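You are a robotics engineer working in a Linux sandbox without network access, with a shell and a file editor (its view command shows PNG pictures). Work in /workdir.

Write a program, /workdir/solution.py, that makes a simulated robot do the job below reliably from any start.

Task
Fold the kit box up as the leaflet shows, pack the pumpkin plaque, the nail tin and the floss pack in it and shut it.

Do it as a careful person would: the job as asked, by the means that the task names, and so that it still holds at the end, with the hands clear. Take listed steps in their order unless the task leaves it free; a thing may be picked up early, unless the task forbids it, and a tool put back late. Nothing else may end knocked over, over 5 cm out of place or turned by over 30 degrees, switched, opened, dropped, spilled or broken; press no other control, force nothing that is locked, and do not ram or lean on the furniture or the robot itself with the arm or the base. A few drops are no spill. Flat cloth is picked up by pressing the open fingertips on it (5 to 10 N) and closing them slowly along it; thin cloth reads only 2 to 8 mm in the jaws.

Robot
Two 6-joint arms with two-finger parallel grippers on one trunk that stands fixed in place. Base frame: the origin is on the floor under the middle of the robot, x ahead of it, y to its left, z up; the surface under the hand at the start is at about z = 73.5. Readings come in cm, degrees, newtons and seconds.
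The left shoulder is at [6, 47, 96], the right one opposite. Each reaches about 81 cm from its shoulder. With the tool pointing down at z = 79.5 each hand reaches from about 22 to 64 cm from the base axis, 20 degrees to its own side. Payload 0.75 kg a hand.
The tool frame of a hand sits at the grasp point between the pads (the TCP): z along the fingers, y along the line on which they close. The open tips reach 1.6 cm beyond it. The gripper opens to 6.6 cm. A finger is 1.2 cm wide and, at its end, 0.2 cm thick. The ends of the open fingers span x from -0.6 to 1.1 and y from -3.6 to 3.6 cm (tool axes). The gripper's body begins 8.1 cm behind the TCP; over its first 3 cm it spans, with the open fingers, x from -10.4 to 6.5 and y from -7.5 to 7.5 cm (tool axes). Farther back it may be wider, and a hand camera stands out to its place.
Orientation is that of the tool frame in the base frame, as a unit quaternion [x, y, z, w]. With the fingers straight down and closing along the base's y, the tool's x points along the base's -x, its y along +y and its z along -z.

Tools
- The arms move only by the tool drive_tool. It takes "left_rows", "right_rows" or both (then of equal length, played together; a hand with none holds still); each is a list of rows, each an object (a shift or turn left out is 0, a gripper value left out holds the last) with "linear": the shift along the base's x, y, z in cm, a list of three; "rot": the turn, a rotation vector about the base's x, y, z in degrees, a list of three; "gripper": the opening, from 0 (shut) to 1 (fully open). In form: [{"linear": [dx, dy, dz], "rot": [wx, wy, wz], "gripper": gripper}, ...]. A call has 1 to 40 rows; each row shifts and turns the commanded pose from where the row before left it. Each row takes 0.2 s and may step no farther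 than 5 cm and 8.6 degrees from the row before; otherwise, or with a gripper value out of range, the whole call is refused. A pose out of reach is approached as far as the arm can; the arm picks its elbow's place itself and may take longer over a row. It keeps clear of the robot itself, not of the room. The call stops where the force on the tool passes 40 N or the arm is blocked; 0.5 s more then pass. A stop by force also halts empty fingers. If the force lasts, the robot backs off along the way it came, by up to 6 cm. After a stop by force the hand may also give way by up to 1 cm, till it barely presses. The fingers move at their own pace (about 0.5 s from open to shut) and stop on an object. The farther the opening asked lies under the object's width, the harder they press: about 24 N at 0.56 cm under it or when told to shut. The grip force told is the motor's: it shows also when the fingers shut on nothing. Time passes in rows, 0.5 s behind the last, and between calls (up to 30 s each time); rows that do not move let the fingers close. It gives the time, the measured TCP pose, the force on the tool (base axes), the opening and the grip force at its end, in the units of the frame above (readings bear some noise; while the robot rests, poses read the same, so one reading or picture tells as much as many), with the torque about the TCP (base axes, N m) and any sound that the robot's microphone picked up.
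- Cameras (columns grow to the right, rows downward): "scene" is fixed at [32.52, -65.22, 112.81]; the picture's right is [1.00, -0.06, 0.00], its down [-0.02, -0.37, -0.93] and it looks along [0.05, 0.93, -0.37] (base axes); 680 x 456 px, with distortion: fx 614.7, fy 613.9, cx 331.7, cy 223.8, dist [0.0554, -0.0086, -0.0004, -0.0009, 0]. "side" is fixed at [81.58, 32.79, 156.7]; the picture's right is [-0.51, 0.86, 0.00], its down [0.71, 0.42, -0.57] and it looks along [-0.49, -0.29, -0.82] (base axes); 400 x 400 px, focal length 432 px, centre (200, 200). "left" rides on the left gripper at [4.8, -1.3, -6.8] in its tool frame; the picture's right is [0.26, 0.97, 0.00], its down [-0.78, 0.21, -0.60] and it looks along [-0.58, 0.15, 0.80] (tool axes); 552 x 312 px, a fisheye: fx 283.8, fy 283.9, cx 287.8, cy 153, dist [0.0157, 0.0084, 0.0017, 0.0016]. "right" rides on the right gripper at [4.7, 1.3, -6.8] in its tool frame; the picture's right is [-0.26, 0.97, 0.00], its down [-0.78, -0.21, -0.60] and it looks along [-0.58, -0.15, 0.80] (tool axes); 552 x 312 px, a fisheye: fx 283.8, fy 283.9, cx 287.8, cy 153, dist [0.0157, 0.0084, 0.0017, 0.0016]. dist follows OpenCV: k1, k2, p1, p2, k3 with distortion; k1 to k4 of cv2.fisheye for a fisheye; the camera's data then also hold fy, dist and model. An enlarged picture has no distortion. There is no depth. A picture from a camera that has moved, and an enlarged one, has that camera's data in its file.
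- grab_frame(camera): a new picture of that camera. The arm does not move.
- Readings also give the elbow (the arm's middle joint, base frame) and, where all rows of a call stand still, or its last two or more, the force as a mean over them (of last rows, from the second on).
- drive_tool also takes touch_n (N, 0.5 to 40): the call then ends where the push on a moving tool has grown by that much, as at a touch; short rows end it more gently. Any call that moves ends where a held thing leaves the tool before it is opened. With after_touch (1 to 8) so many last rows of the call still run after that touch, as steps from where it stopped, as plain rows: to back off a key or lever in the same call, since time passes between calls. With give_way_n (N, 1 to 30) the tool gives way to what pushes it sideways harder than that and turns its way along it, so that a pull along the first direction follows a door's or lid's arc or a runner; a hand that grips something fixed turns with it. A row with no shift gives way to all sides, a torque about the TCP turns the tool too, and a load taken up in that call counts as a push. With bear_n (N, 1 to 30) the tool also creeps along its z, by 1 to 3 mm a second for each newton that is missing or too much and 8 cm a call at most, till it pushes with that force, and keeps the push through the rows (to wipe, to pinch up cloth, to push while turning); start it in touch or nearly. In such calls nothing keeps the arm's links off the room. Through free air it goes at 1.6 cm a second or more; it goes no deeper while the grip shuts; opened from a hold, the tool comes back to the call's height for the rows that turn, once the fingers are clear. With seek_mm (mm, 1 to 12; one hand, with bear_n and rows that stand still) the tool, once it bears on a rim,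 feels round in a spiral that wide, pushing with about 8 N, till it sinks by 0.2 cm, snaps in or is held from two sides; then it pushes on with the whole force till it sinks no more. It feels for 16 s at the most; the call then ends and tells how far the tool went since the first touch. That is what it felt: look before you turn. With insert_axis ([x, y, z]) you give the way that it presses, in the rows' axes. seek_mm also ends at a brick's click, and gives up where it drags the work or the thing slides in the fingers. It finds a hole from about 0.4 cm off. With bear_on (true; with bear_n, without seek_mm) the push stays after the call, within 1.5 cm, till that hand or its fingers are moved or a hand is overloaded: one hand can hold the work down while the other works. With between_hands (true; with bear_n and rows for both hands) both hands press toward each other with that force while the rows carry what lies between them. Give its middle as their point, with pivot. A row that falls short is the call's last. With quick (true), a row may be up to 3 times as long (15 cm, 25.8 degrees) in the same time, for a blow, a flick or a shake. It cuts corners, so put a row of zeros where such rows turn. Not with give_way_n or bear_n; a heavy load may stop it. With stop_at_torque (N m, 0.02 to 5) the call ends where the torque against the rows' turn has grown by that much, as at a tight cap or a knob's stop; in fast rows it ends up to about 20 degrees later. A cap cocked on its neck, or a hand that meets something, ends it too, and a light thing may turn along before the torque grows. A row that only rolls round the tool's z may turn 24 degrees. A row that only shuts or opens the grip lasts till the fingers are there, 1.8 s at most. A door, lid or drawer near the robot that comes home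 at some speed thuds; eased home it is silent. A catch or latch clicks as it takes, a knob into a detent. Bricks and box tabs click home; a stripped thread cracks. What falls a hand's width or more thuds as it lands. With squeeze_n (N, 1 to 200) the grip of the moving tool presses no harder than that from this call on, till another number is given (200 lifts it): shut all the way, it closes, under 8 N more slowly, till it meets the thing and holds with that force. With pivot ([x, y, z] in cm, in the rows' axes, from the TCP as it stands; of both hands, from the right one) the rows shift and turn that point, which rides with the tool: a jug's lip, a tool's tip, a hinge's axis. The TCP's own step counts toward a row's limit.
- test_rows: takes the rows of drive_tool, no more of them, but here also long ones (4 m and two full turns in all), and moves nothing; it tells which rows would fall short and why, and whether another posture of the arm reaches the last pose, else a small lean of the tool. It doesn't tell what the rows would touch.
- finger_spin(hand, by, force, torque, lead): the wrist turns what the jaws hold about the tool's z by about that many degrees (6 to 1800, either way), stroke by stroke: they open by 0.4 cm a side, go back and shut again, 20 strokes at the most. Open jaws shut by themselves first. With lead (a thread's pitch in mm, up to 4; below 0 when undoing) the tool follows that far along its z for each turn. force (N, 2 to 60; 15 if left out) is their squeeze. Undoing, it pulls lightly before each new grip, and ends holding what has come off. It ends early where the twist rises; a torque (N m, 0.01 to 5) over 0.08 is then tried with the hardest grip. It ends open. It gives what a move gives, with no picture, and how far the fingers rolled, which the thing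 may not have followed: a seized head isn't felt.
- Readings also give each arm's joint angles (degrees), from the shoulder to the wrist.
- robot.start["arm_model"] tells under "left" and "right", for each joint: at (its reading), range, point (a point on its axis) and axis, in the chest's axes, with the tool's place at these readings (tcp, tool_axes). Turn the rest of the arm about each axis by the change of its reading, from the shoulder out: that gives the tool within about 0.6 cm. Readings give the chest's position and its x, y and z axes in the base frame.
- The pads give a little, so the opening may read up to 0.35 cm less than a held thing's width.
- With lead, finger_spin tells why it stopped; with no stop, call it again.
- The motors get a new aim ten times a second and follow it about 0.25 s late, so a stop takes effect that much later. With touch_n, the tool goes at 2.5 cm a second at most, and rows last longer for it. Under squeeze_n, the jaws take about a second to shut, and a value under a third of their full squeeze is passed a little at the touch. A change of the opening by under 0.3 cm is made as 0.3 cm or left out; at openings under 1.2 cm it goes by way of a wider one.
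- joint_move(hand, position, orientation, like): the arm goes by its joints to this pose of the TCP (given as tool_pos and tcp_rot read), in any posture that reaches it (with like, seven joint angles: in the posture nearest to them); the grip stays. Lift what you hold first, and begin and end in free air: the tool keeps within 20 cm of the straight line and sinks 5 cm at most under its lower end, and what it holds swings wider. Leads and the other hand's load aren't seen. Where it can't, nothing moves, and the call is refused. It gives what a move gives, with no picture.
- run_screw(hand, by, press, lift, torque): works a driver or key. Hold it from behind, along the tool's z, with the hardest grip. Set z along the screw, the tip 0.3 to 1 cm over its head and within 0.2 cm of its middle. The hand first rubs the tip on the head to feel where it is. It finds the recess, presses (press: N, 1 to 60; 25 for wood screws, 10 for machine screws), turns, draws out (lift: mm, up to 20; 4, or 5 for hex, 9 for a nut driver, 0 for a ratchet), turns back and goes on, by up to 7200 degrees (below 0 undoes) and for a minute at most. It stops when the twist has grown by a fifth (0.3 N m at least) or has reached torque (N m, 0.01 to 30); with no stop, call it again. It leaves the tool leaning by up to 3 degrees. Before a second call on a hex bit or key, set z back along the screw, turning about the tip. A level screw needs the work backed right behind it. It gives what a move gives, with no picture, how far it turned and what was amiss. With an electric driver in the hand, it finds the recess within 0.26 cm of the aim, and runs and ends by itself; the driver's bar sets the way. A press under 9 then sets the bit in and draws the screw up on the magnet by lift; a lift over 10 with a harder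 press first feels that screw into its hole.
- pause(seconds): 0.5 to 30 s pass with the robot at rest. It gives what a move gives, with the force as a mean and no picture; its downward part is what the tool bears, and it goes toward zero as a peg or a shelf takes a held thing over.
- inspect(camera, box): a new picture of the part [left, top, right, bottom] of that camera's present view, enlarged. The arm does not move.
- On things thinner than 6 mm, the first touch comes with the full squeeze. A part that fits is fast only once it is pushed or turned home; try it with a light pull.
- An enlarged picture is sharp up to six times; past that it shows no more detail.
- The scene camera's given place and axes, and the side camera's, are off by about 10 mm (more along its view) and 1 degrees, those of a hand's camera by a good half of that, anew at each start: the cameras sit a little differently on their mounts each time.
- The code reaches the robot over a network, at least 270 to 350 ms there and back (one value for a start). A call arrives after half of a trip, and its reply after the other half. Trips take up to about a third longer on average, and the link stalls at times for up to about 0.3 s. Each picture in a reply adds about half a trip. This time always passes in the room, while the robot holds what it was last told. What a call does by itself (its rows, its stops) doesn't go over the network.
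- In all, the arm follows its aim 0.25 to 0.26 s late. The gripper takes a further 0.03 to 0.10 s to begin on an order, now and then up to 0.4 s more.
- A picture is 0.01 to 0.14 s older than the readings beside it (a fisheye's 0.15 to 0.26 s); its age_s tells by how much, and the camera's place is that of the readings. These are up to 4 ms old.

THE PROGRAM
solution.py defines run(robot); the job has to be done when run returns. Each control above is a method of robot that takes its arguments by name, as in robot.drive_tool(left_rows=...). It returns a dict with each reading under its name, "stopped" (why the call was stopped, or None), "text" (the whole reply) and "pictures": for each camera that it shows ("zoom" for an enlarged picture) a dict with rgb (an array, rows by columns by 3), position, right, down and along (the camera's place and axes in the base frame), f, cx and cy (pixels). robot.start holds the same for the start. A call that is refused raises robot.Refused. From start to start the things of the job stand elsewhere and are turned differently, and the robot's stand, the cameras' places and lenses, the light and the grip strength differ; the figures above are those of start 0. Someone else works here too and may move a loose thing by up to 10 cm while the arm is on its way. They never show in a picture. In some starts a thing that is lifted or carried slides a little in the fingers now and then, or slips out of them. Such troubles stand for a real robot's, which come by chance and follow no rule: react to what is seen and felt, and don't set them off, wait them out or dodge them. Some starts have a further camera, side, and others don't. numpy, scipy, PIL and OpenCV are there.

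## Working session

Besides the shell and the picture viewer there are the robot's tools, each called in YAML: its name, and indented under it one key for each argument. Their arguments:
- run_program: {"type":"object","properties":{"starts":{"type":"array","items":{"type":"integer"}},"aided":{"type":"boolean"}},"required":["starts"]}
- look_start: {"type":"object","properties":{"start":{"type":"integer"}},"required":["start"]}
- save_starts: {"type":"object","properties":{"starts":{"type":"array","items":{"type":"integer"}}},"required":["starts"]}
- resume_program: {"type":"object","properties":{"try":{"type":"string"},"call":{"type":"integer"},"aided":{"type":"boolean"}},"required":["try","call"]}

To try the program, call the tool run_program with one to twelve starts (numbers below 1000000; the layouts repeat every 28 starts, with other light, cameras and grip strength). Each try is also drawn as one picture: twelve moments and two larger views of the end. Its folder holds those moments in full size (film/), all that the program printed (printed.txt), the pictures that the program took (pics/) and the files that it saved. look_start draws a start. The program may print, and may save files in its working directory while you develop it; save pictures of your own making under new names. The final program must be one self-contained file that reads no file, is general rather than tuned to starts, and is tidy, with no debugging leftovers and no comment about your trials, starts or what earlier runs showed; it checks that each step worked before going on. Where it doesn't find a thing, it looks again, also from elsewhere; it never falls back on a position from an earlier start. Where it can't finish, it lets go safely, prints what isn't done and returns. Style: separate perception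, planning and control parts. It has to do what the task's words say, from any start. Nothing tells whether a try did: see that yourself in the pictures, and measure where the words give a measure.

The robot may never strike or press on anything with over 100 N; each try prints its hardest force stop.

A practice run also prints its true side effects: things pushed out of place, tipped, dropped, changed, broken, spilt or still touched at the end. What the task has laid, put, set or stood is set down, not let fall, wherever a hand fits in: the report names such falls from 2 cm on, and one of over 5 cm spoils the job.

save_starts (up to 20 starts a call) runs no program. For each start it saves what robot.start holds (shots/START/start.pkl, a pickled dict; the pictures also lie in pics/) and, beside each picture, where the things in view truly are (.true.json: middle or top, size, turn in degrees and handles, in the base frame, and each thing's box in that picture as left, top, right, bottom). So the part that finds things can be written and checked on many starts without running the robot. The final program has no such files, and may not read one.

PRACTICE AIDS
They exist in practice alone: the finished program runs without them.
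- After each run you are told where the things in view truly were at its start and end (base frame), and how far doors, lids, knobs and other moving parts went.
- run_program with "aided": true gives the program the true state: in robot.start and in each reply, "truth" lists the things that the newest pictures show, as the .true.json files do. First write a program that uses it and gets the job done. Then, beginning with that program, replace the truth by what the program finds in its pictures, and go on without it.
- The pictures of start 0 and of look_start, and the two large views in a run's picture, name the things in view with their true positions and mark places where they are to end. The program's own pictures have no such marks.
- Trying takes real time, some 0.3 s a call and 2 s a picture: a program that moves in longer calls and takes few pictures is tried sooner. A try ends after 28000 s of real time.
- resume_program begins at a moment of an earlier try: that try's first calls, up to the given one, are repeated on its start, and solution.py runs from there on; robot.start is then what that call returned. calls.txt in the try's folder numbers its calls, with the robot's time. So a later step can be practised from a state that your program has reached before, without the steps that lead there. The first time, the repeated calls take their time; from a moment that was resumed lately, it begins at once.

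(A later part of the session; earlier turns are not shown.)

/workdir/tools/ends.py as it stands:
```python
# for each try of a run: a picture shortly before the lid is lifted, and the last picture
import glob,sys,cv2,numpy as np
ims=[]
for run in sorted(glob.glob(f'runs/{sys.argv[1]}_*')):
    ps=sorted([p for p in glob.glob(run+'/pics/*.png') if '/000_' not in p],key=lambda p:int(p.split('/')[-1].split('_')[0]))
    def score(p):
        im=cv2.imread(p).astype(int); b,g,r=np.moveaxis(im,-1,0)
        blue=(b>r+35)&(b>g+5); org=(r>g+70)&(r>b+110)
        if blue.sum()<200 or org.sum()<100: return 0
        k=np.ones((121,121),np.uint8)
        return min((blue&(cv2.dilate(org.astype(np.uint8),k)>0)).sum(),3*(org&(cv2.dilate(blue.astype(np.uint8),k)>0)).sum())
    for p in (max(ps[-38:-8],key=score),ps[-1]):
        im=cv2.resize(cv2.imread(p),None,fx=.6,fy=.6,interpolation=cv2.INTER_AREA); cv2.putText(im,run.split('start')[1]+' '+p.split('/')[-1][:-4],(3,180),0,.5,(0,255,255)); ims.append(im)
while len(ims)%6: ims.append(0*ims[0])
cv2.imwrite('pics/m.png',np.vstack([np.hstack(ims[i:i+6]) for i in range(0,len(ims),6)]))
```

View /workdir/pics/m2.png

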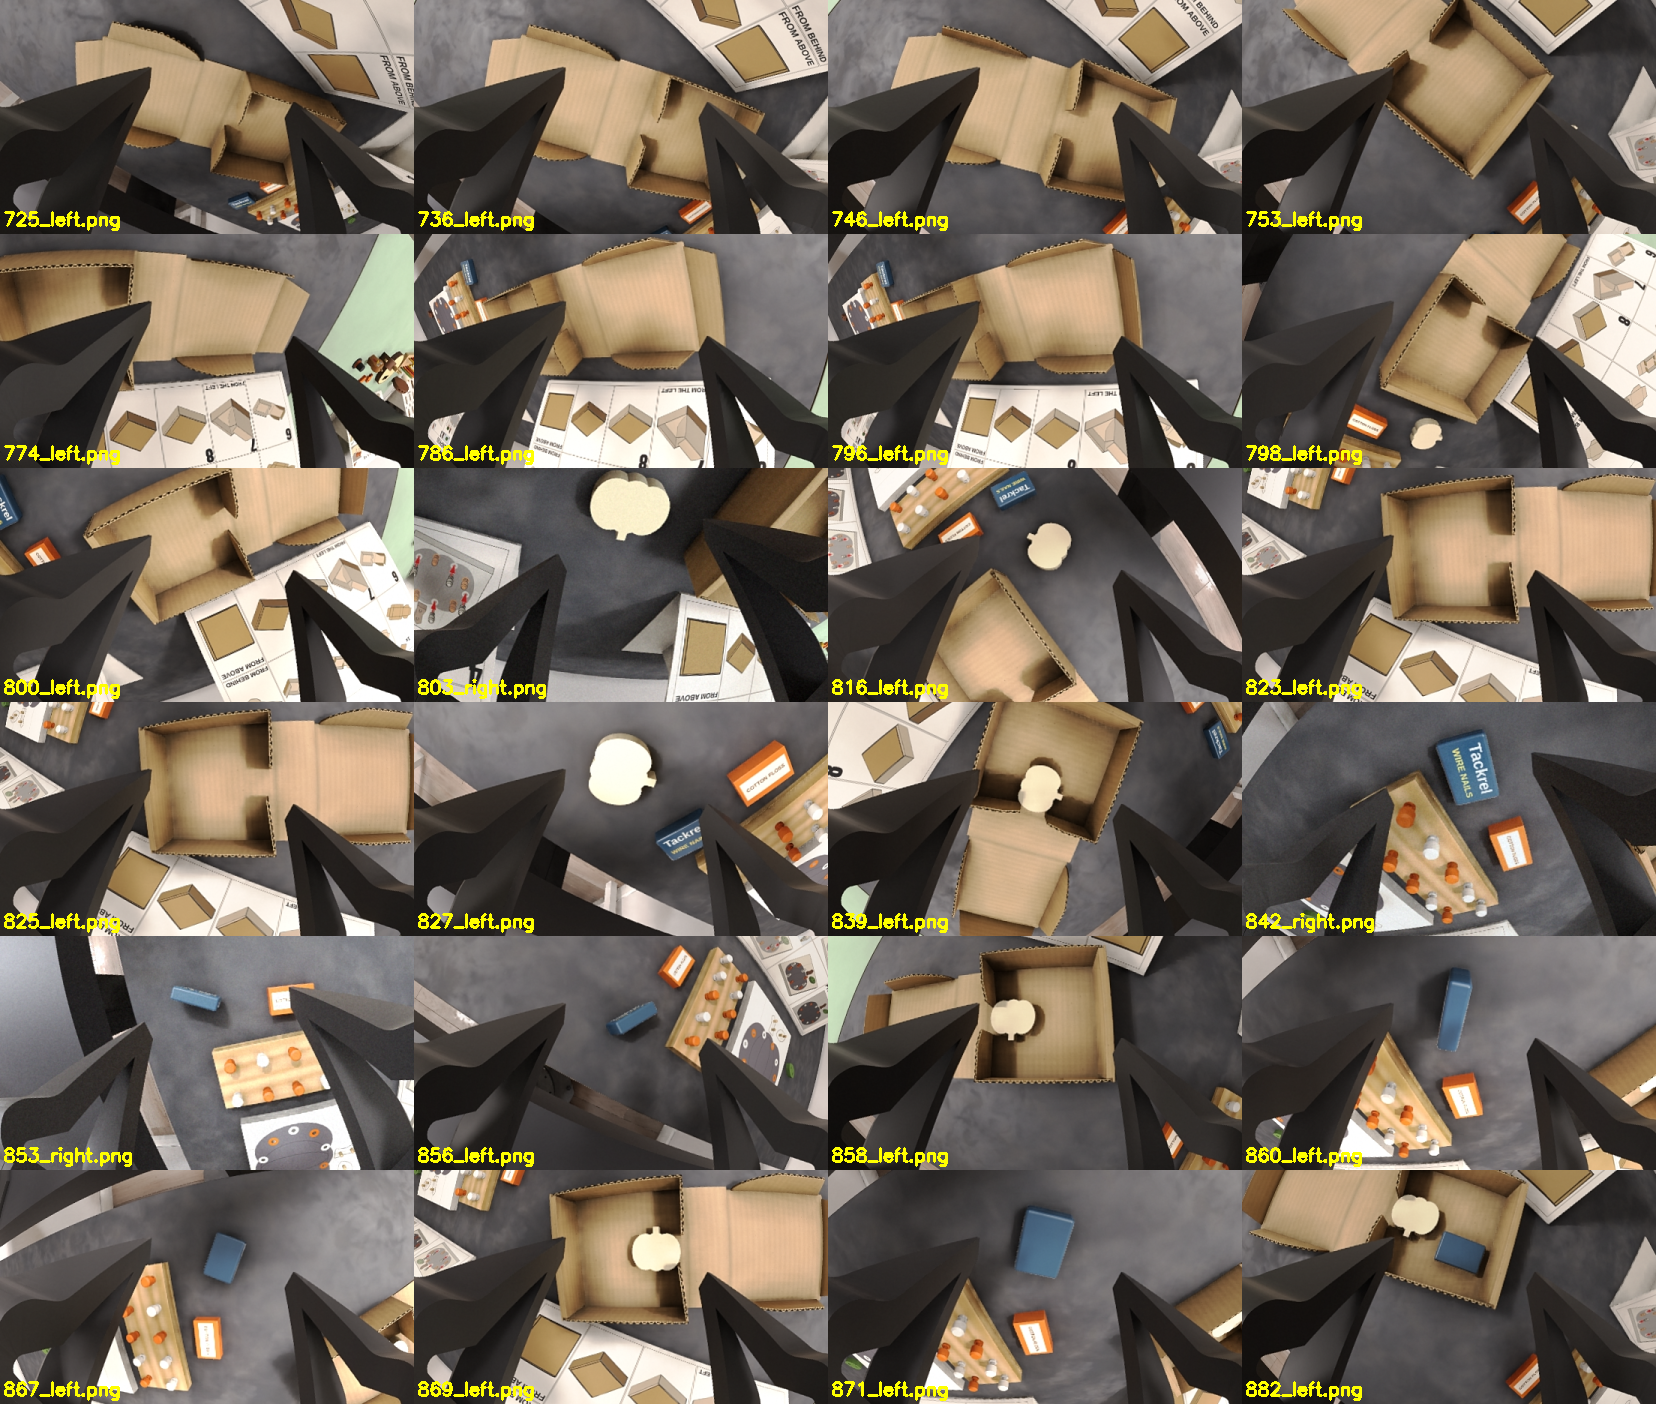

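run_program:
  starts: [129,130,131,132,133,134,135,136,137,138,139,140]

```text
start 129: the program ran to its end; ended at 2518 s after 891 calls; force stops 0; side effects: none; picture: runs/103_start129/film.png
truly, at the start (base frame, cm): kit box middle [33.7, 16.9, 73.6], turned -23.0 degrees; pumpkin plaque middle [46.5, -11.0, 74.3], turned 54.0 degrees; kit box inside top [33.8, 17.1, 73.8], turned -23.0 degrees; nail tin middle [23.3, -8.4, 74.3], turned 24.0 degrees; floss pack middle [49.6, 4.3, 74.3], turned -170.0 degrees; kit box back wall middle [37.8, 26.4, 73.6], turned to -0.0 degrees (shut 90.0, open 0.0); kit box right side middle [43.2, 12.9, 73.6], turned to -0.0 degrees (shut 90.0, open 0.0); kit box right back ear middle [47.2, 22.3, 73.6], turned to 0.0 degrees (shut 90.0, open 0.0); kit box left side middle [24.2, 21.0, 73.6], turned to -0.0 degrees (shut 90.0, open 0.0); string pin middle [34.8, -18.6, 75.9], turned -90.0 degrees; string pin middle [30.8, -18.6, 75.9], turned -90.0 degrees; kit box front wall middle [29.7, 7.4, 73.6], turned to -0.0 degrees (shut 90.0, open 0.0); string pin middle [38.8, -18.6, 75.9], turned -90.0 degrees; kit box left back ear middle [28.3, 30.4, 73.6], turned to 0.0 degrees (shut 90.0, open 0.0); string pin middle [26.8, -18.6, 75.9], turned -90.0 degrees; string pin middle [34.8, -23.4, 75.9], turned -90.0 degrees
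truly, at the end (base frame, cm): kit box middle [40.4, 13.2, 73.6], turned 2.0 degrees; pumpkin plaque middle [40.6, 16.7, 74.6], turned 92.0 degrees; kit box inside top [40.4, 13.4, 73.8], turned 2.0 degrees; nail tin middle [38.3, 10.3, 74.6], turned 91.0 degrees; floss pack middle [43.2, 10.5, 74.6], turned -89.0 degrees; string-art panel middle [36.8, -39.0, 74.9], turned -90.0 degrees; string pin middle [26.8, -23.4, 75.9], turned -90.0 degrees; string pin middle [30.8, -23.4, 75.9], turned -90.0 degrees; stem cutout middle [30.5, -56.4, 74.1], turned -20.0 degrees; string pin middle [34.8, -23.4, 75.9], turned -90.0 degrees; string pin middle [38.8, -23.4, 75.9], turned -90.0 degrees; leaf cutout middle [40.8, -57.0, 74.1], turned 70.0 degrees; string pin middle [26.8, -18.6, 75.9], turned -90.0 degrees; string pin middle [30.8, -18.6, 75.9], turned -90.0 degrees; string pin middle [42.8, -23.4, 75.9], turned -90.0 degrees; kit box left back ear middle [35.5, 20.4, 76.3], turned to 89.8 degrees (shut 90.0, open 0.0)
truly, parts that move: kit box back wall turns from 90 (shut) to 0 (open) degrees: -0 at the start, -1.7 to 90.6 on the way, 87.8 at the end; kit box right side turns from 90 (shut) to 0 (open) degrees: -0 at the start, -0 to 144.7 on the way, 89.7 at the end; kit box right back ear turns from 90 (shut) to 0 (open) degrees: 0 at the start, -16.8 to 172 on the way, 89.8 at the end; kit box left side turns from 90 (shut) to 0 (open) degrees: -0 at the start, -0 to 144.9 on the way, 89.7 at the end; kit box front wall turns from 90 (shut) to 0 (open) degrees: -0 at the start, -0.1 to 90.6 on the way, 89.5 at the end; kit box left back ear turns from 90 (shut) to 0 (open) degrees: 0 at the start, -16.9 to 172 on the way, 89.8 at the end; kit box right front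 ear turns from 90 (shut) to 0 (open) degrees: -0 at the start, -16.7 to 165.7 on the way, 89.6 at the end; kit box wall top turns from 90 (shut) to 0 (open) degrees: -0 at the start, -0 to 92 on the way, 90.8 at the end

start 130: the program ran to its end; ended at 2717 s after 982 calls; force stops 0; side effects: none; picture: runs/103_start130/film.png
truly, at the start (base frame, cm): kit box middle [39.5, 17.7, 73.6], turned -3.0 degrees; pumpkin plaque middle [60.4, -5.0, 74.3], turned -115.0 degrees; kit box inside top [39.5, 17.8, 73.8], turned -3.0 degrees; nail tin middle [23.8, -5.1, 74.3], turned -13.0 degrees; floss pack middle [40.2, -11.1, 74.3], turned 79.0 degrees; string pin middle [30.8, -18.6, 75.9], turned -90.0 degrees; string pin middle [34.8, -18.6, 75.9], turned -90.0 degrees; string pin middle [26.8, -18.6, 75.9], turned -90.0 degrees; string pin middle [38.8, -18.6, 75.9], turned -90.0 degrees; string pin middle [30.8, -23.4, 75.9], turned -90.0 degrees; string pin middle [34.8, -23.4, 75.9], turned -90.0 degrees; string pin middle [26.8, -23.4, 75.9], turned -90.0 degrees; string pin middle [38.8, -23.4, 75.9], turned -90.0 degrees; string pin middle [42.8, -18.6, 75.9], turned -90.0 degrees; pin holder middle [34.8, -21.0, 74.5], turned -90.0 degrees; string pin middle [42.8, -23.4, 75.9], turned -90.0 degrees
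truly, at the end (base frame, cm): kit box middle [41.2, 9.0, 73.6], turned 3.0 degrees; pumpkin plaque middle [40.9, 12.5, 74.6], turned 92.0 degrees; kit box inside top [41.2, 9.2, 73.8], turned 3.0 degrees; nail tin middle [38.7, 5.8, 74.6], turned -87.0 degrees; floss pack middle [44.2, 6.5, 74.6], turned 93.0 degrees; string-art panel middle [36.8, -39.0, 74.9], turned -90.0 degrees; string pin middle [26.8, -23.4, 75.9], turned -90.0 degrees; string pin middle [30.8, -23.4, 75.9], turned -90.0 degrees; stem cutout middle [30.5, -56.4, 74.1], turned -20.0 degrees; string pin middle [34.8, -23.4, 75.9], turned -90.0 degrees; string pin middle [38.8, -23.4, 75.9], turned -90.0 degrees; leaf cutout middle [40.8, -57.0, 74.1], turned 70.0 degrees; string pin middle [26.8, -18.6, 75.9], turned -90.0 degrees; string pin middle [30.8, -18.6, 75.9], turned -90.0 degrees; string pin middle [42.8, -23.4, 75.9], turned -90.0 degrees; string pin middle [34.8, -18.6, 75.9], turned -90.0 degrees
truly, parts that move: kit box left side turns from 90 (shut) to 0 (open) degrees: -0 at the start, -0 to 147.1 on the way, 89.6 at the end; kit box left front ear turns from 90 (shut) to 0 (open) degrees: -0 at the start, -22 to 167.6 on the way, 89.6 at the end; kit box front wall turns from 90 (shut) to 0 (open) degrees: -0 at the start, -1.3 to 90.5 on the way, 89.5 at the end; kit box left back ear turns from 90 (shut) to 0 (open) degrees: 0 at the start, -22.2 to 172 on the way, 89.8 at the end; kit box wall top turns from 90 (shut) to 0 (open) degrees: -0 at the start, -0 to 91.1 on the way, 89.7 at the end; kit box back wall turns from 90 (shut) to 0 (open) degrees: -0 at the start, -1.9 to 90.6 on the way, 87.8 at the end; kit box inner wall turns from 90 (shut) to 0 (open) degrees: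 -0 at the start, -0.5 to 130.8 on the way, 89.5 at the end; kit box left lid wing turns from 90 (shut) to 0 (open) degrees: 0 at the start, 0 to 170 on the way, 96.9 at the end

start 131: the program ran to its end; ended at 2566 s after 933 calls; force stops 2, the hardest at 40 N; side effects: none; picture: runs/103_start131/film.png
truly, at the start (base frame, cm): kit box middle [39.7, 6.6, 73.6], turned 36.0 degrees; pumpkin plaque middle [42.1, -19.5, 74.3], turned 133.0 degrees; kit box inside top [39.6, 6.7, 73.8], turned 36.0 degrees; nail tin middle [32.7, -18.6, 74.3], turned -26.0 degrees; floss pack middle [57.7, -16.7, 74.3], turned 20.0 degrees; string pin middle [38.8, -28.6, 75.9], turned -90.0 degrees; string pin middle [34.8, -28.6, 75.9], turned -90.0 degrees; string pin middle [42.8, -28.6, 75.9], turned -90.0 degrees; string pin middle [30.8, -28.6, 75.9], turned -90.0 degrees; string pin middle [26.8, -28.6, 75.9], turned -90.0 degrees; string pin middle [38.8, -33.4, 75.9], turned -90.0 degrees; string pin middle [34.8, -33.4, 75.9], turned -90.0 degrees; string pin middle [42.8, -33.4, 75.9], turned -90.0 degrees; pin holder middle [34.8, -31.0, 74.5], turned -90.0 degrees; string pin middle [30.8, -33.4, 75.9], turned -90.0 degrees; kit box left front ear middle [37.3, -7.8, 73.6], turned to -0.0 degrees (shut 90.0, open 0.0)
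truly, at the end (base frame, cm): kit box middle [43.3, 9.8, 73.6], turned -4.0 degrees; pumpkin plaque middle [43.5, 13.1, 74.6], turned -92.0 degrees; kit box inside top [43.3, 10.0, 73.8], turned -4.0 degrees; nail tin middle [40.6, 7.4, 74.6], turned 86.0 degrees; floss pack middle [45.8, 7.0, 74.6], turned -94.0 degrees; string pin middle [26.8, -33.4, 75.9], turned -90.0 degrees; string pin middle [30.8, -33.4, 75.9], turned -90.0 degrees; string pin middle [34.8, -33.4, 75.9], turned -90.0 degrees; string pin middle [26.8, -28.6, 75.9], turned -90.0 degrees; string pin middle [30.8, -28.6, 75.9], turned -90.0 degrees; string pin middle [38.8, -33.4, 75.9], turned -90.0 degrees; string pin middle [34.8, -28.6, 75.9], turned -90.0 degrees; string-art panel middle [36.8, -49.0, 74.9], turned -90.0 degrees; pin holder middle [34.8, -31.0, 74.5], turned -90.0 degrees; string pin middle [38.8, -28.6, 75.9], turned -90.0 degrees; string pin middle [42.8, -33.4, 75.9], turned -90.0 degrees
truly, parts that move: kit box left front ear turns from 90 (shut) to 0 (open) degrees: -0 at the start, -11.3 to 167.3 on the way, 89.6 at the end; kit box left back ear turns from 90 (shut) to 0 (open) degrees: 0 at the start, -11.5 to 172 on the way, 89.5 at the end; kit box back wall turns from 90 (shut) to 0 (open) degrees: -0 at the start, -1.6 to 90.6 on the way, 87.7 at the end; kit box lid turns from 90 (shut) to 0 (open) degrees: 0 at the start, -0.7 to 93.3 on the way, 93 at the end; kit box right lid wing turns from 90 (shut) to 0 (open) degrees: 0 at the start, 0 to 160.6 on the way, 91.9 at the end; kit box lid flap turns from 90 (shut) to 0 (open) degrees: 0 at the start, 0 to 134.7 on the way, 86.8 at the end; kit box right back ear turns from 90 (shut) to 0 (open) degrees: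 0 at the start, -13.2 to 172 on the way, 89.6 at the end; kit box front wall turns from 90 (shut) to 0 (open) degrees: -0 at the start, -1.2 to 90.9 on the way, 89.5 at the end

start 132: the program ran to its end; ended at 2403 s after 885 calls; force stops 3, the hardest at 56 N; side effects: none; picture: runs/103_start132/film.png
truly, at the start (base frame, cm): kit box middle [27.0, 14.1, 73.6], turned 19.0 degrees; pumpkin plaque middle [50.3, -4.3, 74.3], turned -6.0 degrees; kit box inside top [27.0, 14.3, 73.8], turned 19.0 degrees; nail tin middle [25.0, -11.6, 74.3], turned 24.0 degrees; floss pack middle [35.5, -11.0, 74.3], turned 74.0 degrees; kit box right side middle [36.8, 17.4, 73.6], turned to -0.0 degrees (shut 90.0, open 0.0); string pin middle [26.8, -18.6, 75.9], turned -90.0 degrees; string pin middle [30.8, -18.6, 75.9], turned -90.0 degrees; string pin middle [34.8, -18.6, 75.9], turned -90.0 degrees; kit box front wall middle [30.3, 4.3, 73.6], turned to -0.0 degrees (shut 90.0, open 0.0); kit box right front ear middle [40.1, 7.7, 73.6], turned to -0.0 degrees (shut 90.0, open 0.0); kit box back wall middle [23.7, 23.9, 73.6], turned to -0.0 degrees (shut 90.0, open 0.0); kit box right back ear middle [33.5, 27.1, 73.6], turned to 0.0 degrees (shut 90.0, open 0.0); string pin middle [26.8, -23.4, 75.9], turned -90.0 degrees; string pin middle [30.8, -23.4, 75.9], turned -90.0 degrees; string pin middle [38.8, -18.6, 75.9], turned -90.0 degrees
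truly, at the end (base frame, cm): kit box middle [45.4, 12.3, 73.6], turned -4.0 degrees; pumpkin plaque middle [45.5, 15.8, 74.6], turned 89.0 degrees; kit box inside top [45.4, 12.5, 73.8], turned -4.0 degrees; nail tin middle [42.5, 10.1, 74.6], turned 86.0 degrees; floss pack middle [47.7, 9.6, 74.6], turned 86.0 degrees; string-art panel middle [36.8, -39.0, 74.9], turned -90.0 degrees; string pin middle [26.8, -23.4, 75.9], turned -90.0 degrees; string pin middle [30.8, -23.4, 75.9], turned -90.0 degrees; string pin middle [34.8, -23.4, 75.9], turned -90.0 degrees; stem cutout middle [30.5, -56.4, 74.1], turned -20.0 degrees; string pin middle [38.8, -23.4, 75.9], turned -90.0 degrees; leaf cutout middle [40.8, -57.0, 74.1], turned 70.0 degrees; string pin middle [42.8, -23.4, 75.9], turned -90.0 degrees; string pin middle [26.8, -18.6, 75.9], turned -90.0 degrees; string pin middle [30.8, -18.6, 75.9], turned -90.0 degrees; string pin middle [34.8, -18.6, 75.9], turned -90.0 degrees
truly, parts that move: kit box right side turns from 90 (shut) to 0 (open) degrees: -0 at the start, -0 to 142.3 on the way, 89.6 at the end; kit box front wall turns from 90 (shut) to 0 (open) degrees: -0 at the start, -0.7 to 90.9 on the way, 89.5 at the end; kit box right front ear turns from 90 (shut) to 0 (open) degrees: -0 at the start, -11.1 to 167.3 on the way, 89.6 at the end; kit box back wall turns from 90 (shut) to 0 (open) degrees: -0 at the start, -1.6 to 90.6 on the way, 87.7 at the end; kit box right back ear turns from 90 (shut) to 0 (open) degrees: 0 at the start, -11.3 to 172 on the way, 89.5 at the end; kit box wall top turns from 90 (shut) to 0 (open) degrees: -0 at the start, -0.1 to 92.3 on the way, 91.6 at the end; kit box left side turns from 90 (shut) to 0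 (open) degrees: -0 at the start, -0 to 142.6 on the way, 89.6 at the end; kit box inner wall turns from 90 (shut) to 0 (open) degrees: -0 at the start, -0.4 to 115.5 on the way, 88.1 at the end

start 133: the program ran to its end; ended at 2642 s after 925 calls; force stops 0; side effects: none; picture: runs/103_start133/film.png
truly, at the start (base frame, cm): kit box middle [35.6, 8.0, 73.6], turned -15.0 degrees; pumpkin plaque middle [47.5, -21.7, 74.3], turned -90.0 degrees; kit box inside top [35.6, 8.2, 73.8], turned -15.0 degrees; nail tin middle [25.5, -20.1, 74.3], turned -145.0 degrees; floss pack middle [46.2, -13.5, 74.3], turned 152.0 degrees; kit box left side middle [25.6, 10.7, 73.6], turned to -0.0 degrees (shut 90.0, open 0.0); kit box back wall middle [38.2, 18.0, 73.6], turned to -0.0 degrees (shut 90.0, open 0.0); kit box front wall middle [32.9, -1.9, 73.6], turned to -0.0 degrees (shut 90.0, open 0.0); kit box left back ear middle [28.2, 20.6, 73.6], turned to 0.0 degrees (shut 90.0, open 0.0); kit box right side middle [45.5, 5.4, 73.6], turned to -0.0 degrees (shut 90.0, open 0.0); kit box left front ear middle [23.0, 0.8, 73.6], turned to -0.0 degrees (shut 90.0, open 0.0); kit box right back ear middle [48.1, 15.3, 73.6], turned to 0.0 degrees (shut 90.0, open 0.0); kit box wall top middle [32.1, -4.8, 73.6], turned to -0.0 degrees (shut 90.0, open 0.0); string pin middle [34.8, -28.6, 75.9], turned -90.0 degrees; string pin middle [30.8, -28.6, 75.9], turned -90.0 degrees; string pin middle [38.8, -28.6, 75.9], turned -90.0 degrees
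truly, at the end (base frame, cm): kit box middle [44.9, 12.4, 73.6], turned 6.0 degrees; pumpkin plaque middle [44.5, 15.8, 74.6], turned 95.0 degrees; kit box inside top [44.9, 12.6, 73.8], turned 6.0 degrees; nail tin middle [42.9, 8.8, 74.6], turned -86.0 degrees; floss pack middle [47.8, 9.8, 74.6], turned -83.0 degrees; string pin middle [26.8, -33.4, 75.9], turned -90.0 degrees; string pin middle [30.8, -33.4, 75.9], turned -90.0 degrees; string pin middle [34.8, -33.4, 75.9], turned -90.0 degrees; string pin middle [38.8, -33.4, 75.9], turned -90.0 degrees; string pin middle [26.8, -28.6, 75.9], turned -90.0 degrees; string pin middle [30.8, -28.6, 75.9], turned -90.0 degrees; string pin middle [34.8, -28.6, 75.9], turned -90.0 degrees; string-art panel middle [36.8, -49.0, 74.9], turned -90.0 degrees; pin holder middle [34.8, -31.0, 74.5], turned -90.0 degrees; string pin middle [42.8, -33.4, 75.9], turned -90.0 degrees; string pin middle [38.8, -28.6, 75.9], turned -90.0 degrees
truly, parts that move: kit box left side turns from 90 (shut) to 0 (open) degrees: -0 at the start, -0 to 145.9 on the way, 89.7 at the end; kit box back wall turns from 90 (shut) to 0 (open) degrees: -0 at the start, -1.8 to 90.6 on the way, 87.7 at the end; kit box front wall turns from 90 (shut) to 0 (open) degrees: -0 at the start, -0.5 to 90.6 on the way, 89.5 at the end; kit box left back ear turns from 90 (shut) to 0 (open) degrees: 0 at the start, -19.5 to 172 on the way, 89.5 at the end; kit box right side turns from 90 (shut) to 0 (open) degrees: -0 at the start, -0 to 146.1 on the way, 89.7 at the end; kit box left front ear turns from 90 (shut) to 0 (open) degrees: -0 at the start, -19.3 to 164.8 on the way, 89.6 at the end; kit box right back ear turns from 90 (shut) to 0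 (open) degrees: 0 at the start, -20.5 to 172 on the way, 89.5 at the end; kit box wall top turns from 90 (shut) to 0 (open) degrees: -0 at the start, -0 to 93.9 on the way, 92.6 at the end

start 134: the program ran to its end; ended at 2667 s after 940 calls; force stops 1, the hardest at 45 N; side effects: none; picture: runs/103_start134/film.png
truly, at the start (base frame, cm): kit box middle [29.0, 18.1, 73.6], turned -24.0 degrees; pumpkin plaque middle [41.7, -10.9, 74.3], turned 148.0 degrees; kit box inside top [29.1, 18.3, 73.8], turned -24.0 degrees; nail tin middle [25.9, -7.3, 74.3], turned -38.0 degrees; floss pack middle [49.8, -1.9, 74.3], turned 126.0 degrees; kit box back wall middle [33.2, 27.5, 73.6], turned to -0.0 degrees (shut 90.0, open 0.0); kit box right back ear middle [42.6, 23.3, 73.6], turned to 0.0 degrees (shut 90.0, open 0.0); string pin middle [34.8, -18.6, 75.9], turned -90.0 degrees; string pin middle [30.8, -18.6, 75.9], turned -90.0 degrees; kit box right side middle [38.4, 13.9, 73.6], turned to -0.0 degrees (shut 90.0, open 0.0); string pin middle [38.8, -18.6, 75.9], turned -90.0 degrees; string pin middle [26.8, -18.6, 75.9], turned -90.0 degrees; kit box left back ear middle [23.8, 31.7, 73.6], turned to 0.0 degrees (shut 90.0, open 0.0); kit box lid middle [37.2, 36.5, 73.6], turned to 0.0 degrees (shut 90.0, open 0.0); string pin middle [42.8, -18.6, 75.9], turned -90.0 degrees; string pin middle [34.8, -23.4, 75.9], turned -90.0 degrees
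truly, at the end (base frame, cm): kit box middle [41.8, 11.2, 73.6], turned -3.0 degrees; pumpkin plaque middle [41.8, 14.6, 74.6], turned 85.0 degrees; kit box inside top [41.8, 11.3, 73.8], turned -3.0 degrees; nail tin middle [39.1, 8.5, 74.6], turned -93.0 degrees; floss pack middle [44.1, 8.3, 74.6], turned 88.0 degrees; string-art panel middle [36.8, -39.0, 74.9], turned -90.0 degrees; string pin middle [26.8, -23.4, 75.9], turned -90.0 degrees; string pin middle [30.8, -23.4, 75.9], turned -90.0 degrees; stem cutout middle [30.5, -56.4, 74.1], turned -20.0 degrees; string pin middle [34.8, -23.4, 75.9], turned -90.0 degrees; string pin middle [38.8, -23.4, 75.9], turned -90.0 degrees; leaf cutout middle [40.8, -57.0, 74.1], turned 70.0 degrees; string pin middle [26.8, -18.6, 75.9], turned -90.0 degrees; string pin middle [42.8, -23.4, 75.9], turned -90.0 degrees; string pin middle [30.8, -18.6, 75.9], turned -90.0 degrees; string pin middle [34.8, -18.6, 75.9], turned -90.0 degrees
truly, parts that move: kit box back wall turns from 90 (shut) to 0 (open) degrees: -0 at the start, -1.6 to 90.6 on the way, 87.8 at the end; kit box right back ear turns from 90 (shut) to 0 (open) degrees: 0 at the start, -19 to 172 on the way, 89.5 at the end; kit box right side turns from 90 (shut) to 0 (open) degrees: -0 at the start, -0 to 145.4 on the way, 89.7 at the end; kit box left back ear turns from 90 (shut) to 0 (open) degrees: 0 at the start, -17.2 to 172 on the way, 89.5 at the end; kit box lid turns from 90 (shut) to 0 (open) degrees: 0 at the start, -0.5 to 94.4 on the way, 94.4 at the end; kit box left side turns from 90 (shut) to 0 (open) degrees: -0 at the start, -0 to 145 on the way, 89.9 at the end; kit box right lid wing turns from 90 (shut) to 0 (open) degrees: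 0 at the start, 0 to 171.4 on the way, 95.1 at the end; kit box left lid wing turns from 90 (shut) to 0 (open) degrees: 0 at the start, 0 to 170 on the way, 93 at the end

start 135: the program ran to its end; ended at 2882 s after 1013 calls; force stops 2, the hardest at 48 N; side effects: none; picture: runs/103_start135/film.png
truly, at the start (base frame, cm): kit box middle [33.3, 17.1, 73.6], turned -16.0 degrees; pumpkin plaque middle [51.5, -3.5, 74.3], turned -2.0 degrees; kit box inside top [33.4, 17.3, 73.8], turned -16.0 degrees; nail tin middle [24.5, -6.5, 74.3], turned -69.0 degrees; floss pack middle [42.6, -4.5, 74.3], turned 96.0 degrees; string pin middle [34.8, -13.6, 75.9], turned -90.0 degrees; string pin middle [30.8, -13.6, 75.9], turned -90.0 degrees; string pin middle [38.8, -13.6, 75.9], turned -90.0 degrees; string pin middle [26.8, -13.6, 75.9], turned -90.0 degrees; string pin middle [42.8, -13.6, 75.9], turned -90.0 degrees; string pin middle [34.8, -18.4, 75.9], turned -90.0 degrees; string pin middle [30.8, -18.4, 75.9], turned -90.0 degrees; string pin middle [38.8, -18.4, 75.9], turned -90.0 degrees; pin holder middle [34.8, -16.0, 74.5], turned -90.0 degrees; string pin middle [26.8, -18.4, 75.9], turned -90.0 degrees; string pin middle [42.8, -18.4, 75.9], turned -90.0 degrees
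truly, at the end (base frame, cm): kit box middle [41.2, 10.7, 73.6], turned 4.0 degrees; pumpkin plaque middle [40.7, 14.0, 74.6], turned 92.0 degrees; kit box inside top [41.1, 10.9, 73.8], turned 4.0 degrees; nail tin middle [38.4, 7.8, 74.6], turned -86.0 degrees; floss pack middle [43.8, 8.1, 74.6], turned 94.0 degrees; stem cutout middle [30.5, -51.4, 74.1], turned -20.0 degrees; string-art panel middle [36.8, -34.0, 74.9], turned -90.0 degrees; leaf cutout middle [40.8, -52.0, 74.1], turned 70.0 degrees; string pin middle [26.8, -18.4, 75.9], turned -90.0 degrees; string pin middle [30.8, -18.4, 75.9], turned -90.0 degrees; string pin middle [34.8, -18.4, 75.9], turned -90.0 degrees; string pin middle [38.8, -18.4, 75.9], turned -90.0 degrees; kit box left back ear middle [36.0, 17.8, 76.3], turned to 89.5 degrees (shut 90.0, open 0.0); string pin middle [26.8, -13.6, 75.9], turned -90.0 degrees; string pin middle [42.8, -18.4, 75.9], turned -90.0 degrees; kit box back wall middle [40.7, 18.5, 76.3], turned to 87.7 degrees (shut 90.0, open 0.0)
truly, parts that move: kit box back wall turns from 90 (shut) to 0 (open) degrees: -0 at the start, -1.7 to 90.5 on the way, 87.7 at the end; kit box right side turns from 90 (shut) to 0 (open) degrees: -0 at the start, -0 to 144.5 on the way, 89.6 at the end; kit box right back ear turns from 90 (shut) to 0 (open) degrees: 0 at the start, -16.5 to 172 on the way, 89.6 at the end; kit box left side turns from 90 (shut) to 0 (open) degrees: -0 at the start, -0 to 144.4 on the way, 89.6 at the end; kit box left back ear turns from 90 (shut) to 0 (open) degrees: 0 at the start, -15.7 to 170.7 on the way, 89.5 at the end; kit box lid turns from 90 (shut) to 0 (open) degrees: 0 at the start, -0.6 to 93.5 on the way, 93.2 at the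 end; kit box front wall turns from 90 (shut) to 0 (open) degrees: -0 at the start, -0.1 to 90.6 on the way, 89.5 at the end; kit box wall top turns from 90 (shut) to 0 (open) degrees: -0 at the start, -0.2 to 93.1 on the way, 91.7 at the end

start 136: the program ran to its end; ended at 2836 s after 992 calls; force stops 0; side effects: none; picture: runs/103_start136/film.png
truly, at the start (base frame, cm): kit box middle [29.8, 25.3, 73.6], turned -17.0 degrees; pumpkin plaque middle [49.3, 1.9, 74.3], turned 44.0 degrees; kit box inside top [29.8, 25.4, 73.8], turned -17.0 degrees; nail tin middle [27.5, -3.2, 74.3], turned -4.0 degrees; floss pack middle [38.8, -0.3, 74.3], turned 10.0 degrees; string pin middle [26.8, -8.6, 75.9], turned -90.0 degrees; string pin middle [30.8, -8.6, 75.9], turned -90.0 degrees; string pin middle [34.8, -8.6, 75.9], turned -90.0 degrees; string pin middle [26.8, -13.4, 75.9], turned -90.0 degrees; string pin middle [30.8, -13.4, 75.9], turned -90.0 degrees; string pin middle [38.8, -8.6, 75.9], turned -90.0 degrees; string pin middle [34.8, -13.4, 75.9], turned -90.0 degrees; pin holder middle [34.8, -11.0, 74.5], turned -90.0 degrees; string pin middle [38.8, -13.4, 75.9], turned -90.0 degrees; kit box inner wall middle [25.0, 9.7, 73.6], turned to -0.0 degrees (shut 90.0, open 0.0); string pin middle [42.8, -8.6, 75.9], turned -90.0 degrees
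truly, at the end (base frame, cm): kit box middle [40.4, 14.6, 73.6], turned 0.0 degrees; pumpkin plaque middle [40.3, 18.1, 74.6], turned 91.0 degrees; kit box inside top [40.4, 14.8, 73.8], turned 0.0 degrees; nail tin middle [37.9, 12.2, 74.6], turned 90.0 degrees; floss pack middle [43.1, 12.3, 74.6], turned 91.0 degrees; stem cutout middle [30.5, -46.4, 74.1], turned -20.0 degrees; leaf cutout middle [40.8, -47.0, 74.1], turned 70.0 degrees; string-art panel middle [36.8, -29.0, 74.9], turned -90.0 degrees; kit box left back ear middle [35.7, 21.9, 76.3], turned to 89.5 degrees (shut 90.0, open 0.0); kit box back wall middle [40.4, 22.4, 76.3], turned to 87.8 degrees (shut 90.0, open 0.0); kit box right back ear middle [45.1, 22.0, 76.3], turned to 89.5 degrees (shut 90.0, open 0.0); kit box left lid wing middle [33.5, 15.0, 76.6], turned to 96.8 degrees (shut 90.0, open 0.0); kit box lid middle [40.4, 15.3, 78.6], turned to 94.7 degrees (shut 90.0, open 0.0); string pin middle [26.8, -13.4, 75.9], turned -90.0 degrees; string pin middle [30.8, -13.4, 75.9], turned -90.0 degrees; kit box left side middle [32.8, 14.6, 76.3], turned to 89.8 degrees (shut 90.0, open 0.0)
truly, parts that move: kit box inner wall turns from 90 (shut) to 0 (open) degrees: -0 at the start, -0.4 to 116.5 on the way, 86.3 at the end; kit box right lid wing turns from 90 (shut) to 0 (open) degrees: 0 at the start, 0 to 171.7 on the way, 95.1 at the end; kit box right back ear turns from 90 (shut) to 0 (open) degrees: 0 at the start, -12 to 172 on the way, 89.5 at the end; kit box lid turns from 90 (shut) to 0 (open) degrees: 0 at the start, -0.9 to 94.7 on the way, 94.7 at the end; kit box back wall turns from 90 (shut) to 0 (open) degrees: -0 at the start, -1.6 to 90.6 on the way, 87.8 at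 the end; kit box lid flap turns from 90 (shut) to 0 (open) degrees: 0 at the start, 0 to 121.9 on the way, 84.7 at the end; kit box right side turns from 90 (shut) to 0 (open) degrees: -0 at the start, -0 to 142.7 on the way, 89.8 at the end; kit box left lid wing turns from 90 (shut) to 0 (open) degrees: 0 at the start, 0 to 171.2 on the way, 96.8 at the end

start 137: the program ran to its end; ended at 2896 s after 1010 calls; force stops 1, the hardest at 45 N; side effects: none; picture: runs/103_start137/film.png
truly, at the start (base frame, cm): kit box middle [31.5, 17.2, 73.6], turned 37.0 degrees; pumpkin plaque middle [53.1, -8.3, 74.3], turned -55.0 degrees; kit box inside top [31.4, 17.3, 73.8], turned 37.0 degrees; nail tin middle [24.7, -4.1, 74.3], turned -6.0 degrees; floss pack middle [38.7, -7.4, 74.3], turned 163.0 degrees; leaflet middle [62.3, 22.0, 86.8], turned -81.0 degrees; kit box right side middle [39.8, 23.3, 73.6], turned to -0.0 degrees (shut 90.0, open 0.0); string pin middle [34.8, -18.6, 75.9], turned -90.0 degrees; string pin middle [30.8, -18.6, 75.9], turned -90.0 degrees; kit box right front ear middle [45.9, 15.1, 73.6], turned to -0.0 degrees (shut 90.0, open 0.0); string pin middle [38.8, -18.6, 75.9], turned -90.0 degrees; string pin middle [26.8, -18.6, 75.9], turned -90.0 degrees; string pin middle [42.8, -18.6, 75.9], turned -90.0 degrees; kit box right back ear middle [33.7, 31.6, 73.6], turned to 0.0 degrees (shut 90.0, open 0.0); string pin middle [34.8, -23.4, 75.9], turned -90.0 degrees; string pin middle [30.8, -23.4, 75.9], turned -90.0 degrees
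truly, at the end (base frame, cm): kit box middle [40.3, 10.2, 73.6], turned 2.0 degrees; pumpkin plaque middle [40.1, 13.7, 74.6], turned 91.0 degrees; kit box inside top [40.3, 10.3, 73.8], turned 2.0 degrees; floss pack middle [43.0, 7.5, 74.6], turned -88.0 degrees; string-art panel middle [36.8, -39.0, 74.9], turned -90.0 degrees; stem cutout middle [30.5, -56.4, 74.1], turned -20.0 degrees; string pin middle [26.8, -23.4, 75.9], turned -90.0 degrees; string pin middle [30.8, -23.4, 75.9], turned -90.0 degrees; string pin middle [34.8, -23.4, 75.9], turned -90.0 degrees; string pin middle [38.8, -23.4, 75.9], turned -90.0 degrees; leaf cutout middle [40.8, -57.0, 74.1], turned 70.0 degrees; string pin middle [26.8, -18.6, 75.9], turned -90.0 degrees; string pin middle [30.8, -18.6, 75.9], turned -90.0 degrees; kit box left back ear middle [35.3, 17.3, 76.3], turned to 89.9 degrees (shut 90.0, open 0.0); string pin middle [34.8, -18.6, 75.9], turned -90.0 degrees; string pin middle [42.8, -23.4, 75.9], turned -90.0 degrees
truly, parts that move: kit box right side turns from 90 (shut) to 0 (open) degrees: -0 at the start, -0 to 145.8 on the way, 89.6 at the end; kit box right front ear turns from 90 (shut) to 0 (open) degrees: -0 at the start, -19.6 to 163.1 on the way, 89.6 at the end; kit box right back ear turns from 90 (shut) to 0 (open) degrees: 0 at the start, -19.8 to 172 on the way, 90.1 at the end; kit box front wall turns from 90 (shut) to 0 (open) degrees: -0 at the start, -0.2 to 90.5 on the way, 89.5 at the end; kit box wall top turns from 90 (shut) to 0 (open) degrees: -0 at the start, -0.3 to 90.5 on the way, 89.1 at the end; kit box back wall turns from 90 (shut) to 0 (open) degrees: -0 at the start, -1.6 to 90.5 on the way, 87.7 at the end; kit box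 inner wall turns from 90 (shut) to 0 (open) degrees: -0 at the start, -0.4 to 117.4 on the way, 90.1 at the end; kit box left side turns from 90 (shut) to 0 (open) degrees: -0 at the start, -0 to 144.7 on the way, 89.6 at the end

start 138: the program ran to its end; ended at 2594 s after 902 calls; force stops 0; side effects: none; picture: runs/103_start138/film.png
truly, at the start (base frame, cm): kit box middle [35.7, 16.7, 73.6], turned -7.0 degrees; pumpkin plaque middle [45.2, -12.2, 74.3], turned 6.0 degrees; kit box inside top [35.7, 16.9, 73.8], turned -7.0 degrees; nail tin middle [20.5, -5.3, 74.3], turned -18.0 degrees; floss pack middle [34.7, -11.0, 74.3], turned 12.0 degrees; string pin middle [34.8, -18.6, 75.9], turned -90.0 degrees; string pin middle [30.8, -18.6, 75.9], turned -90.0 degrees; string pin middle [38.8, -18.6, 75.9], turned -90.0 degrees; string pin middle [26.8, -18.6, 75.9], turned -90.0 degrees; string pin middle [42.8, -18.6, 75.9], turned -90.0 degrees; string pin middle [34.8, -23.4, 75.9], turned -90.0 degrees; string pin middle [30.8, -23.4, 75.9], turned -90.0 degrees; string pin middle [38.8, -23.4, 75.9], turned -90.0 degrees; pin holder middle [34.8, -21.0, 74.5], turned -90.0 degrees; string pin middle [26.8, -23.4, 75.9], turned -90.0 degrees; kit box inner wall middle [33.7, 0.6, 73.6], turned to -0.0 degrees (shut 90.0, open 0.0)
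truly, at the end (base frame, cm): kit box middle [42.4, 11.7, 73.6], turned -2.0 degrees; pumpkin plaque middle [42.6, 15.2, 74.6], turned -92.0 degrees; kit box inside top [42.4, 11.9, 73.8], turned -2.0 degrees; nail tin middle [39.8, 9.1, 74.6], turned -93.0 degrees; floss pack middle [45.0, 9.5, 74.6], turned -92.0 degrees; string-art panel middle [36.8, -39.0, 74.9], turned -90.0 degrees; stem cutout middle [30.5, -56.4, 74.1], turned -20.0 degrees; string pin middle [26.8, -23.4, 75.9], turned -90.0 degrees; string pin middle [30.8, -23.4, 75.9], turned -90.0 degrees; string pin middle [34.8, -23.4, 75.9], turned -90.0 degrees; string pin middle [38.8, -23.4, 75.9], turned -90.0 degrees; leaf cutout middle [40.8, -57.0, 74.1], turned 70.0 degrees; string pin middle [26.8, -18.6, 75.9], turned -90.0 degrees; string pin middle [30.8, -18.6, 75.9], turned -90.0 degrees; string pin middle [42.8, -23.4, 75.9], turned -90.0 degrees; kit box left back ear middle [38.0, 19.3, 76.3], turned to 89.8 degrees (shut 90.0, open 0.0)
truly, parts that move: kit box inner wall turns from 90 (shut) to 0 (open) degrees: -0 at the start, -0.1 to 118.9 on the way, 88.5 at the end; kit box front wall turns from 90 (shut) to 0 (open) degrees: -0 at the start, -0.1 to 90.5 on the way, 89.5 at the end; kit box left side turns from 90 (shut) to 0 (open) degrees: -0 at the start, -0 to 144.7 on the way, 89.5 at the end; kit box wall top turns from 90 (shut) to 0 (open) degrees: -0 at the start, -0 to 91.9 on the way, 90.8 at the end; kit box left front ear turns from 90 (shut) to 0 (open) degrees: -0 at the start, -16.6 to 166 on the way, 89.6 at the end; kit box right side turns from 90 (shut) to 0 (open) degrees: -0 at the start, -0 to 143.9 on the way, 89.5 at the end; kit box right front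 ear turns from 90 (shut) to 0 (open) degrees: -0 at the start, -15 to 161.3 on the way, 89.6 at the end; kit box back wall turns from 90 (shut) to 0 (open) degrees: -0 at the start, -1.5 to 90.6 on the way, 87.7 at the end

start 139: the program ran to its end; ended at 2466 s after 897 calls; force stops 0; side effects: none; picture: runs/103_start139/film.png
truly, at the start (base frame, cm): kit box middle [37.8, 16.0, 73.6], turned 28.0 degrees; pumpkin plaque middle [49.9, -6.4, 74.3], turned -69.0 degrees; kit box inside top [37.7, 16.2, 73.8], turned 28.0 degrees; nail tin middle [29.3, -9.7, 74.3], turned -35.0 degrees; floss pack middle [38.8, -12.7, 74.3], turned 163.0 degrees; string pin middle [38.8, -18.6, 75.9], turned -90.0 degrees; string pin middle [42.8, -18.6, 75.9], turned -90.0 degrees; string pin middle [34.8, -18.6, 75.9], turned -90.0 degrees; string pin middle [30.8, -18.6, 75.9], turned -90.0 degrees; string pin middle [38.8, -23.4, 75.9], turned -90.0 degrees; string pin middle [42.8, -23.4, 75.9], turned -90.0 degrees; string pin middle [34.8, -23.4, 75.9], turned -90.0 degrees; pin holder middle [34.8, -21.0, 74.5], turned -90.0 degrees; string pin middle [30.8, -23.4, 75.9], turned -90.0 degrees; string pin middle [26.8, -18.6, 75.9], turned -90.0 degrees; string pin middle [26.8, -23.4, 75.9], turned -90.0 degrees
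truly, at the end (base frame, cm): kit box middle [41.9, 15.6, 73.6], turned -4.0 degrees; pumpkin plaque middle [42.0, 19.1, 74.6], turned 83.0 degrees; kit box inside top [41.9, 15.8, 73.8], turned -4.0 degrees; nail tin middle [39.2, 12.4, 74.6], turned -93.0 degrees; floss pack middle [44.5, 12.8, 74.6], turned 85.0 degrees; string-art panel middle [36.8, -39.0, 74.9], turned -90.0 degrees; string pin middle [26.8, -23.4, 75.9], turned -90.0 degrees; stem cutout middle [30.5, -56.4, 74.1], turned -20.0 degrees; string pin middle [30.8, -23.4, 75.9], turned -90.0 degrees; string pin middle [34.8, -23.4, 75.9], turned -90.0 degrees; kit box left back ear middle [37.7, 23.3, 76.3], turned to 90.1 degrees (shut 90.0, open 0.0); string pin middle [38.8, -23.4, 75.9], turned -90.0 degrees; leaf cutout middle [40.8, -57.0, 74.1], turned 70.0 degrees; string pin middle [26.8, -18.6, 75.9], turned -90.0 degrees; string pin middle [30.8, -18.6, 75.9], turned -90.0 degrees; kit box back wall middle [42.4, 23.4, 76.3], turned to 88.2 degrees (shut 90.0, open 0.0)
truly, parts that move: kit box left side turns from 90 (shut) to 0 (open) degrees: -0 at the start, -0 to 145.3 on the way, 89.5 at the end; kit box left front ear turns from 90 (shut) to 0 (open) degrees: -0 at the start, -17.8 to 167 on the way, 89.6 at the end; kit box left back ear turns from 90 (shut) to 0 (open) degrees: 0 at the start, -17.9 to 172 on the way, 90.1 at the end; kit box front wall turns from 90 (shut) to 0 (open) degrees: -0 at the start, -0.4 to 90.5 on the way, 89.5 at the end; kit box back wall turns from 90 (shut) to 0 (open) degrees: -0 at the start, -1.6 to 90.6 on the way, 88.2 at the end; kit box wall top turns from 90 (shut) to 0 (open) degrees: -0 at the start, -0.1 to 90.7 on the way,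 89.6 at the end; kit box lid turns from 90 (shut) to 0 (open) degrees: 0 at the start, -0.8 to 93.5 on the way, 93.5 at the end; kit box right lid wing turns from 90 (shut) to 0 (open) degrees: 0 at the start, 0 to 172 on the way, 94.8 at the end

start 140: the program ran to its end; ended at 2479 s after 901 calls; force stops 1, the hardest at 40 N; side effects: none; picture: runs/103_start140/film.png
truly, at the start (base frame, cm): kit box middle [43.6, 11.3, 73.6], turned -8.0 degrees; pumpkin plaque middle [51.8, -13.0, 74.3], turned 15.0 degrees; kit box inside top [43.7, 11.5, 73.8], turned -8.0 degrees; nail tin middle [25.9, -10.8, 74.3], turned -17.0 degrees; floss pack middle [38.0, -11.8, 74.3], turned -117.0 degrees; kit box left side middle [33.4, 12.7, 73.6], turned to -0.0 degrees (shut 90.0, open 0.0); string pin middle [34.8, -18.6, 75.9], turned -90.0 degrees; string pin middle [38.8, -18.6, 75.9], turned -90.0 degrees; string pin middle [34.8, -23.4, 75.9], turned -90.0 degrees; string pin middle [38.8, -23.4, 75.9], turned -90.0 degrees; string pin middle [30.8, -18.6, 75.9], turned -90.0 degrees; string pin middle [42.8, -18.6, 75.9], turned -90.0 degrees; string pin middle [30.8, -23.4, 75.9], turned -90.0 degrees; string pin middle [42.8, -23.4, 75.9], turned -90.0 degrees; kit box left back ear middle [34.8, 22.8, 73.6], turned to 0.0 degrees (shut 90.0, open 0.0); string pin middle [26.8, -18.6, 75.9], turned -90.0 degrees
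truly, at the end (base frame, cm): kit box middle [41.3, 17.1, 73.6], turned -2.0 degrees; pumpkin plaque middle [41.6, 20.5, 74.6], turned 86.0 degrees; kit box inside top [41.4, 17.2, 73.8], turned -2.0 degrees; nail tin middle [38.4, 14.3, 74.6], turned -93.0 degrees; floss pack middle [43.9, 14.3, 74.6], turned -92.0 degrees; string-art panel middle [36.8, -39.0, 74.9], turned -90.0 degrees; stem cutout middle [30.5, -56.4, 74.1], turned -20.0 degrees; string pin middle [26.8, -23.4, 75.9], turned -90.0 degrees; string pin middle [30.8, -23.4, 75.9], turned -90.0 degrees; kit box left back ear middle [36.9, 24.6, 76.3], turned to 89.5 degrees (shut 90.0, open 0.0); string pin middle [34.8, -23.4, 75.9], turned -90.0 degrees; kit box back wall middle [41.7, 24.8, 76.3], turned to 87.7 degrees (shut 90.0, open 0.0); string pin middle [38.8, -23.4, 75.9], turned -90.0 degrees; leaf cutout middle [40.8, -57.0, 74.1], turned 70.0 degrees; string pin middle [26.8, -18.6, 75.9], turned -90.0 degrees; string pin middle [30.8, -18.6, 75.9], turned -90.0 degrees
truly, parts that move: kit box left side turns from 90 (shut) to 0 (open) degrees: -0 at the start, -0 to 146.6 on the way, 89.6 at the end; kit box left back ear turns from 90 (shut) to 0 (open) degrees: 0 at the start, -21.6 to 171.5 on the way, 89.5 at the end; kit box left front ear turns from 90 (shut) to 0 (open) degrees: -0 at the start, -21.4 to 165.6 on the way, 89.6 at the end; kit box back wall turns from 90 (shut) to 0 (open) degrees: -0 at the start, -1.9 to 90.6 on the way, 87.7 at the end; kit box front wall turns from 90 (shut) to 0 (open) degrees: -0 at the start, -0.1 to 90.5 on the way, 89.5 at the end; kit box wall top turns from 90 (shut) to 0 (open) degrees: -0 at the start, -0 to 93.1 on the way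, 91.7 at the end; kit box left lid wing turns from 90 (shut) to 0 (open) degrees: 0 at the start, 0 to 171.4 on the way, 96.8 at the end; kit box inner wall turns from 90 (shut) to 0 (open) degrees: -0 at the start, -0.4 to 125.4 on the way, 87.6 at the end
```

```bash
cd /workdir; wc -c runs/103_*/printed.txt; cat runs/103_*/printed.txt; python3 tools/ends.py 103
```

```text
0 runs/103_start129/printed.txt
0 runs/103_start130/printed.txt
0 runs/103_start131/printed.txt
0 runs/103_start132/printed.txt
0 runs/103_start133/printed.txt
0 runs/103_start134/printed.txt
0 runs/103_start135/printed.txt
0 runs/103_start136/printed.txt
0 runs/103_start137/printed.txt
0 runs/103_start138/printed.txt
0 runs/103_start139/printed.txt
0 runs/103_start140/printed.txt
0 total
```

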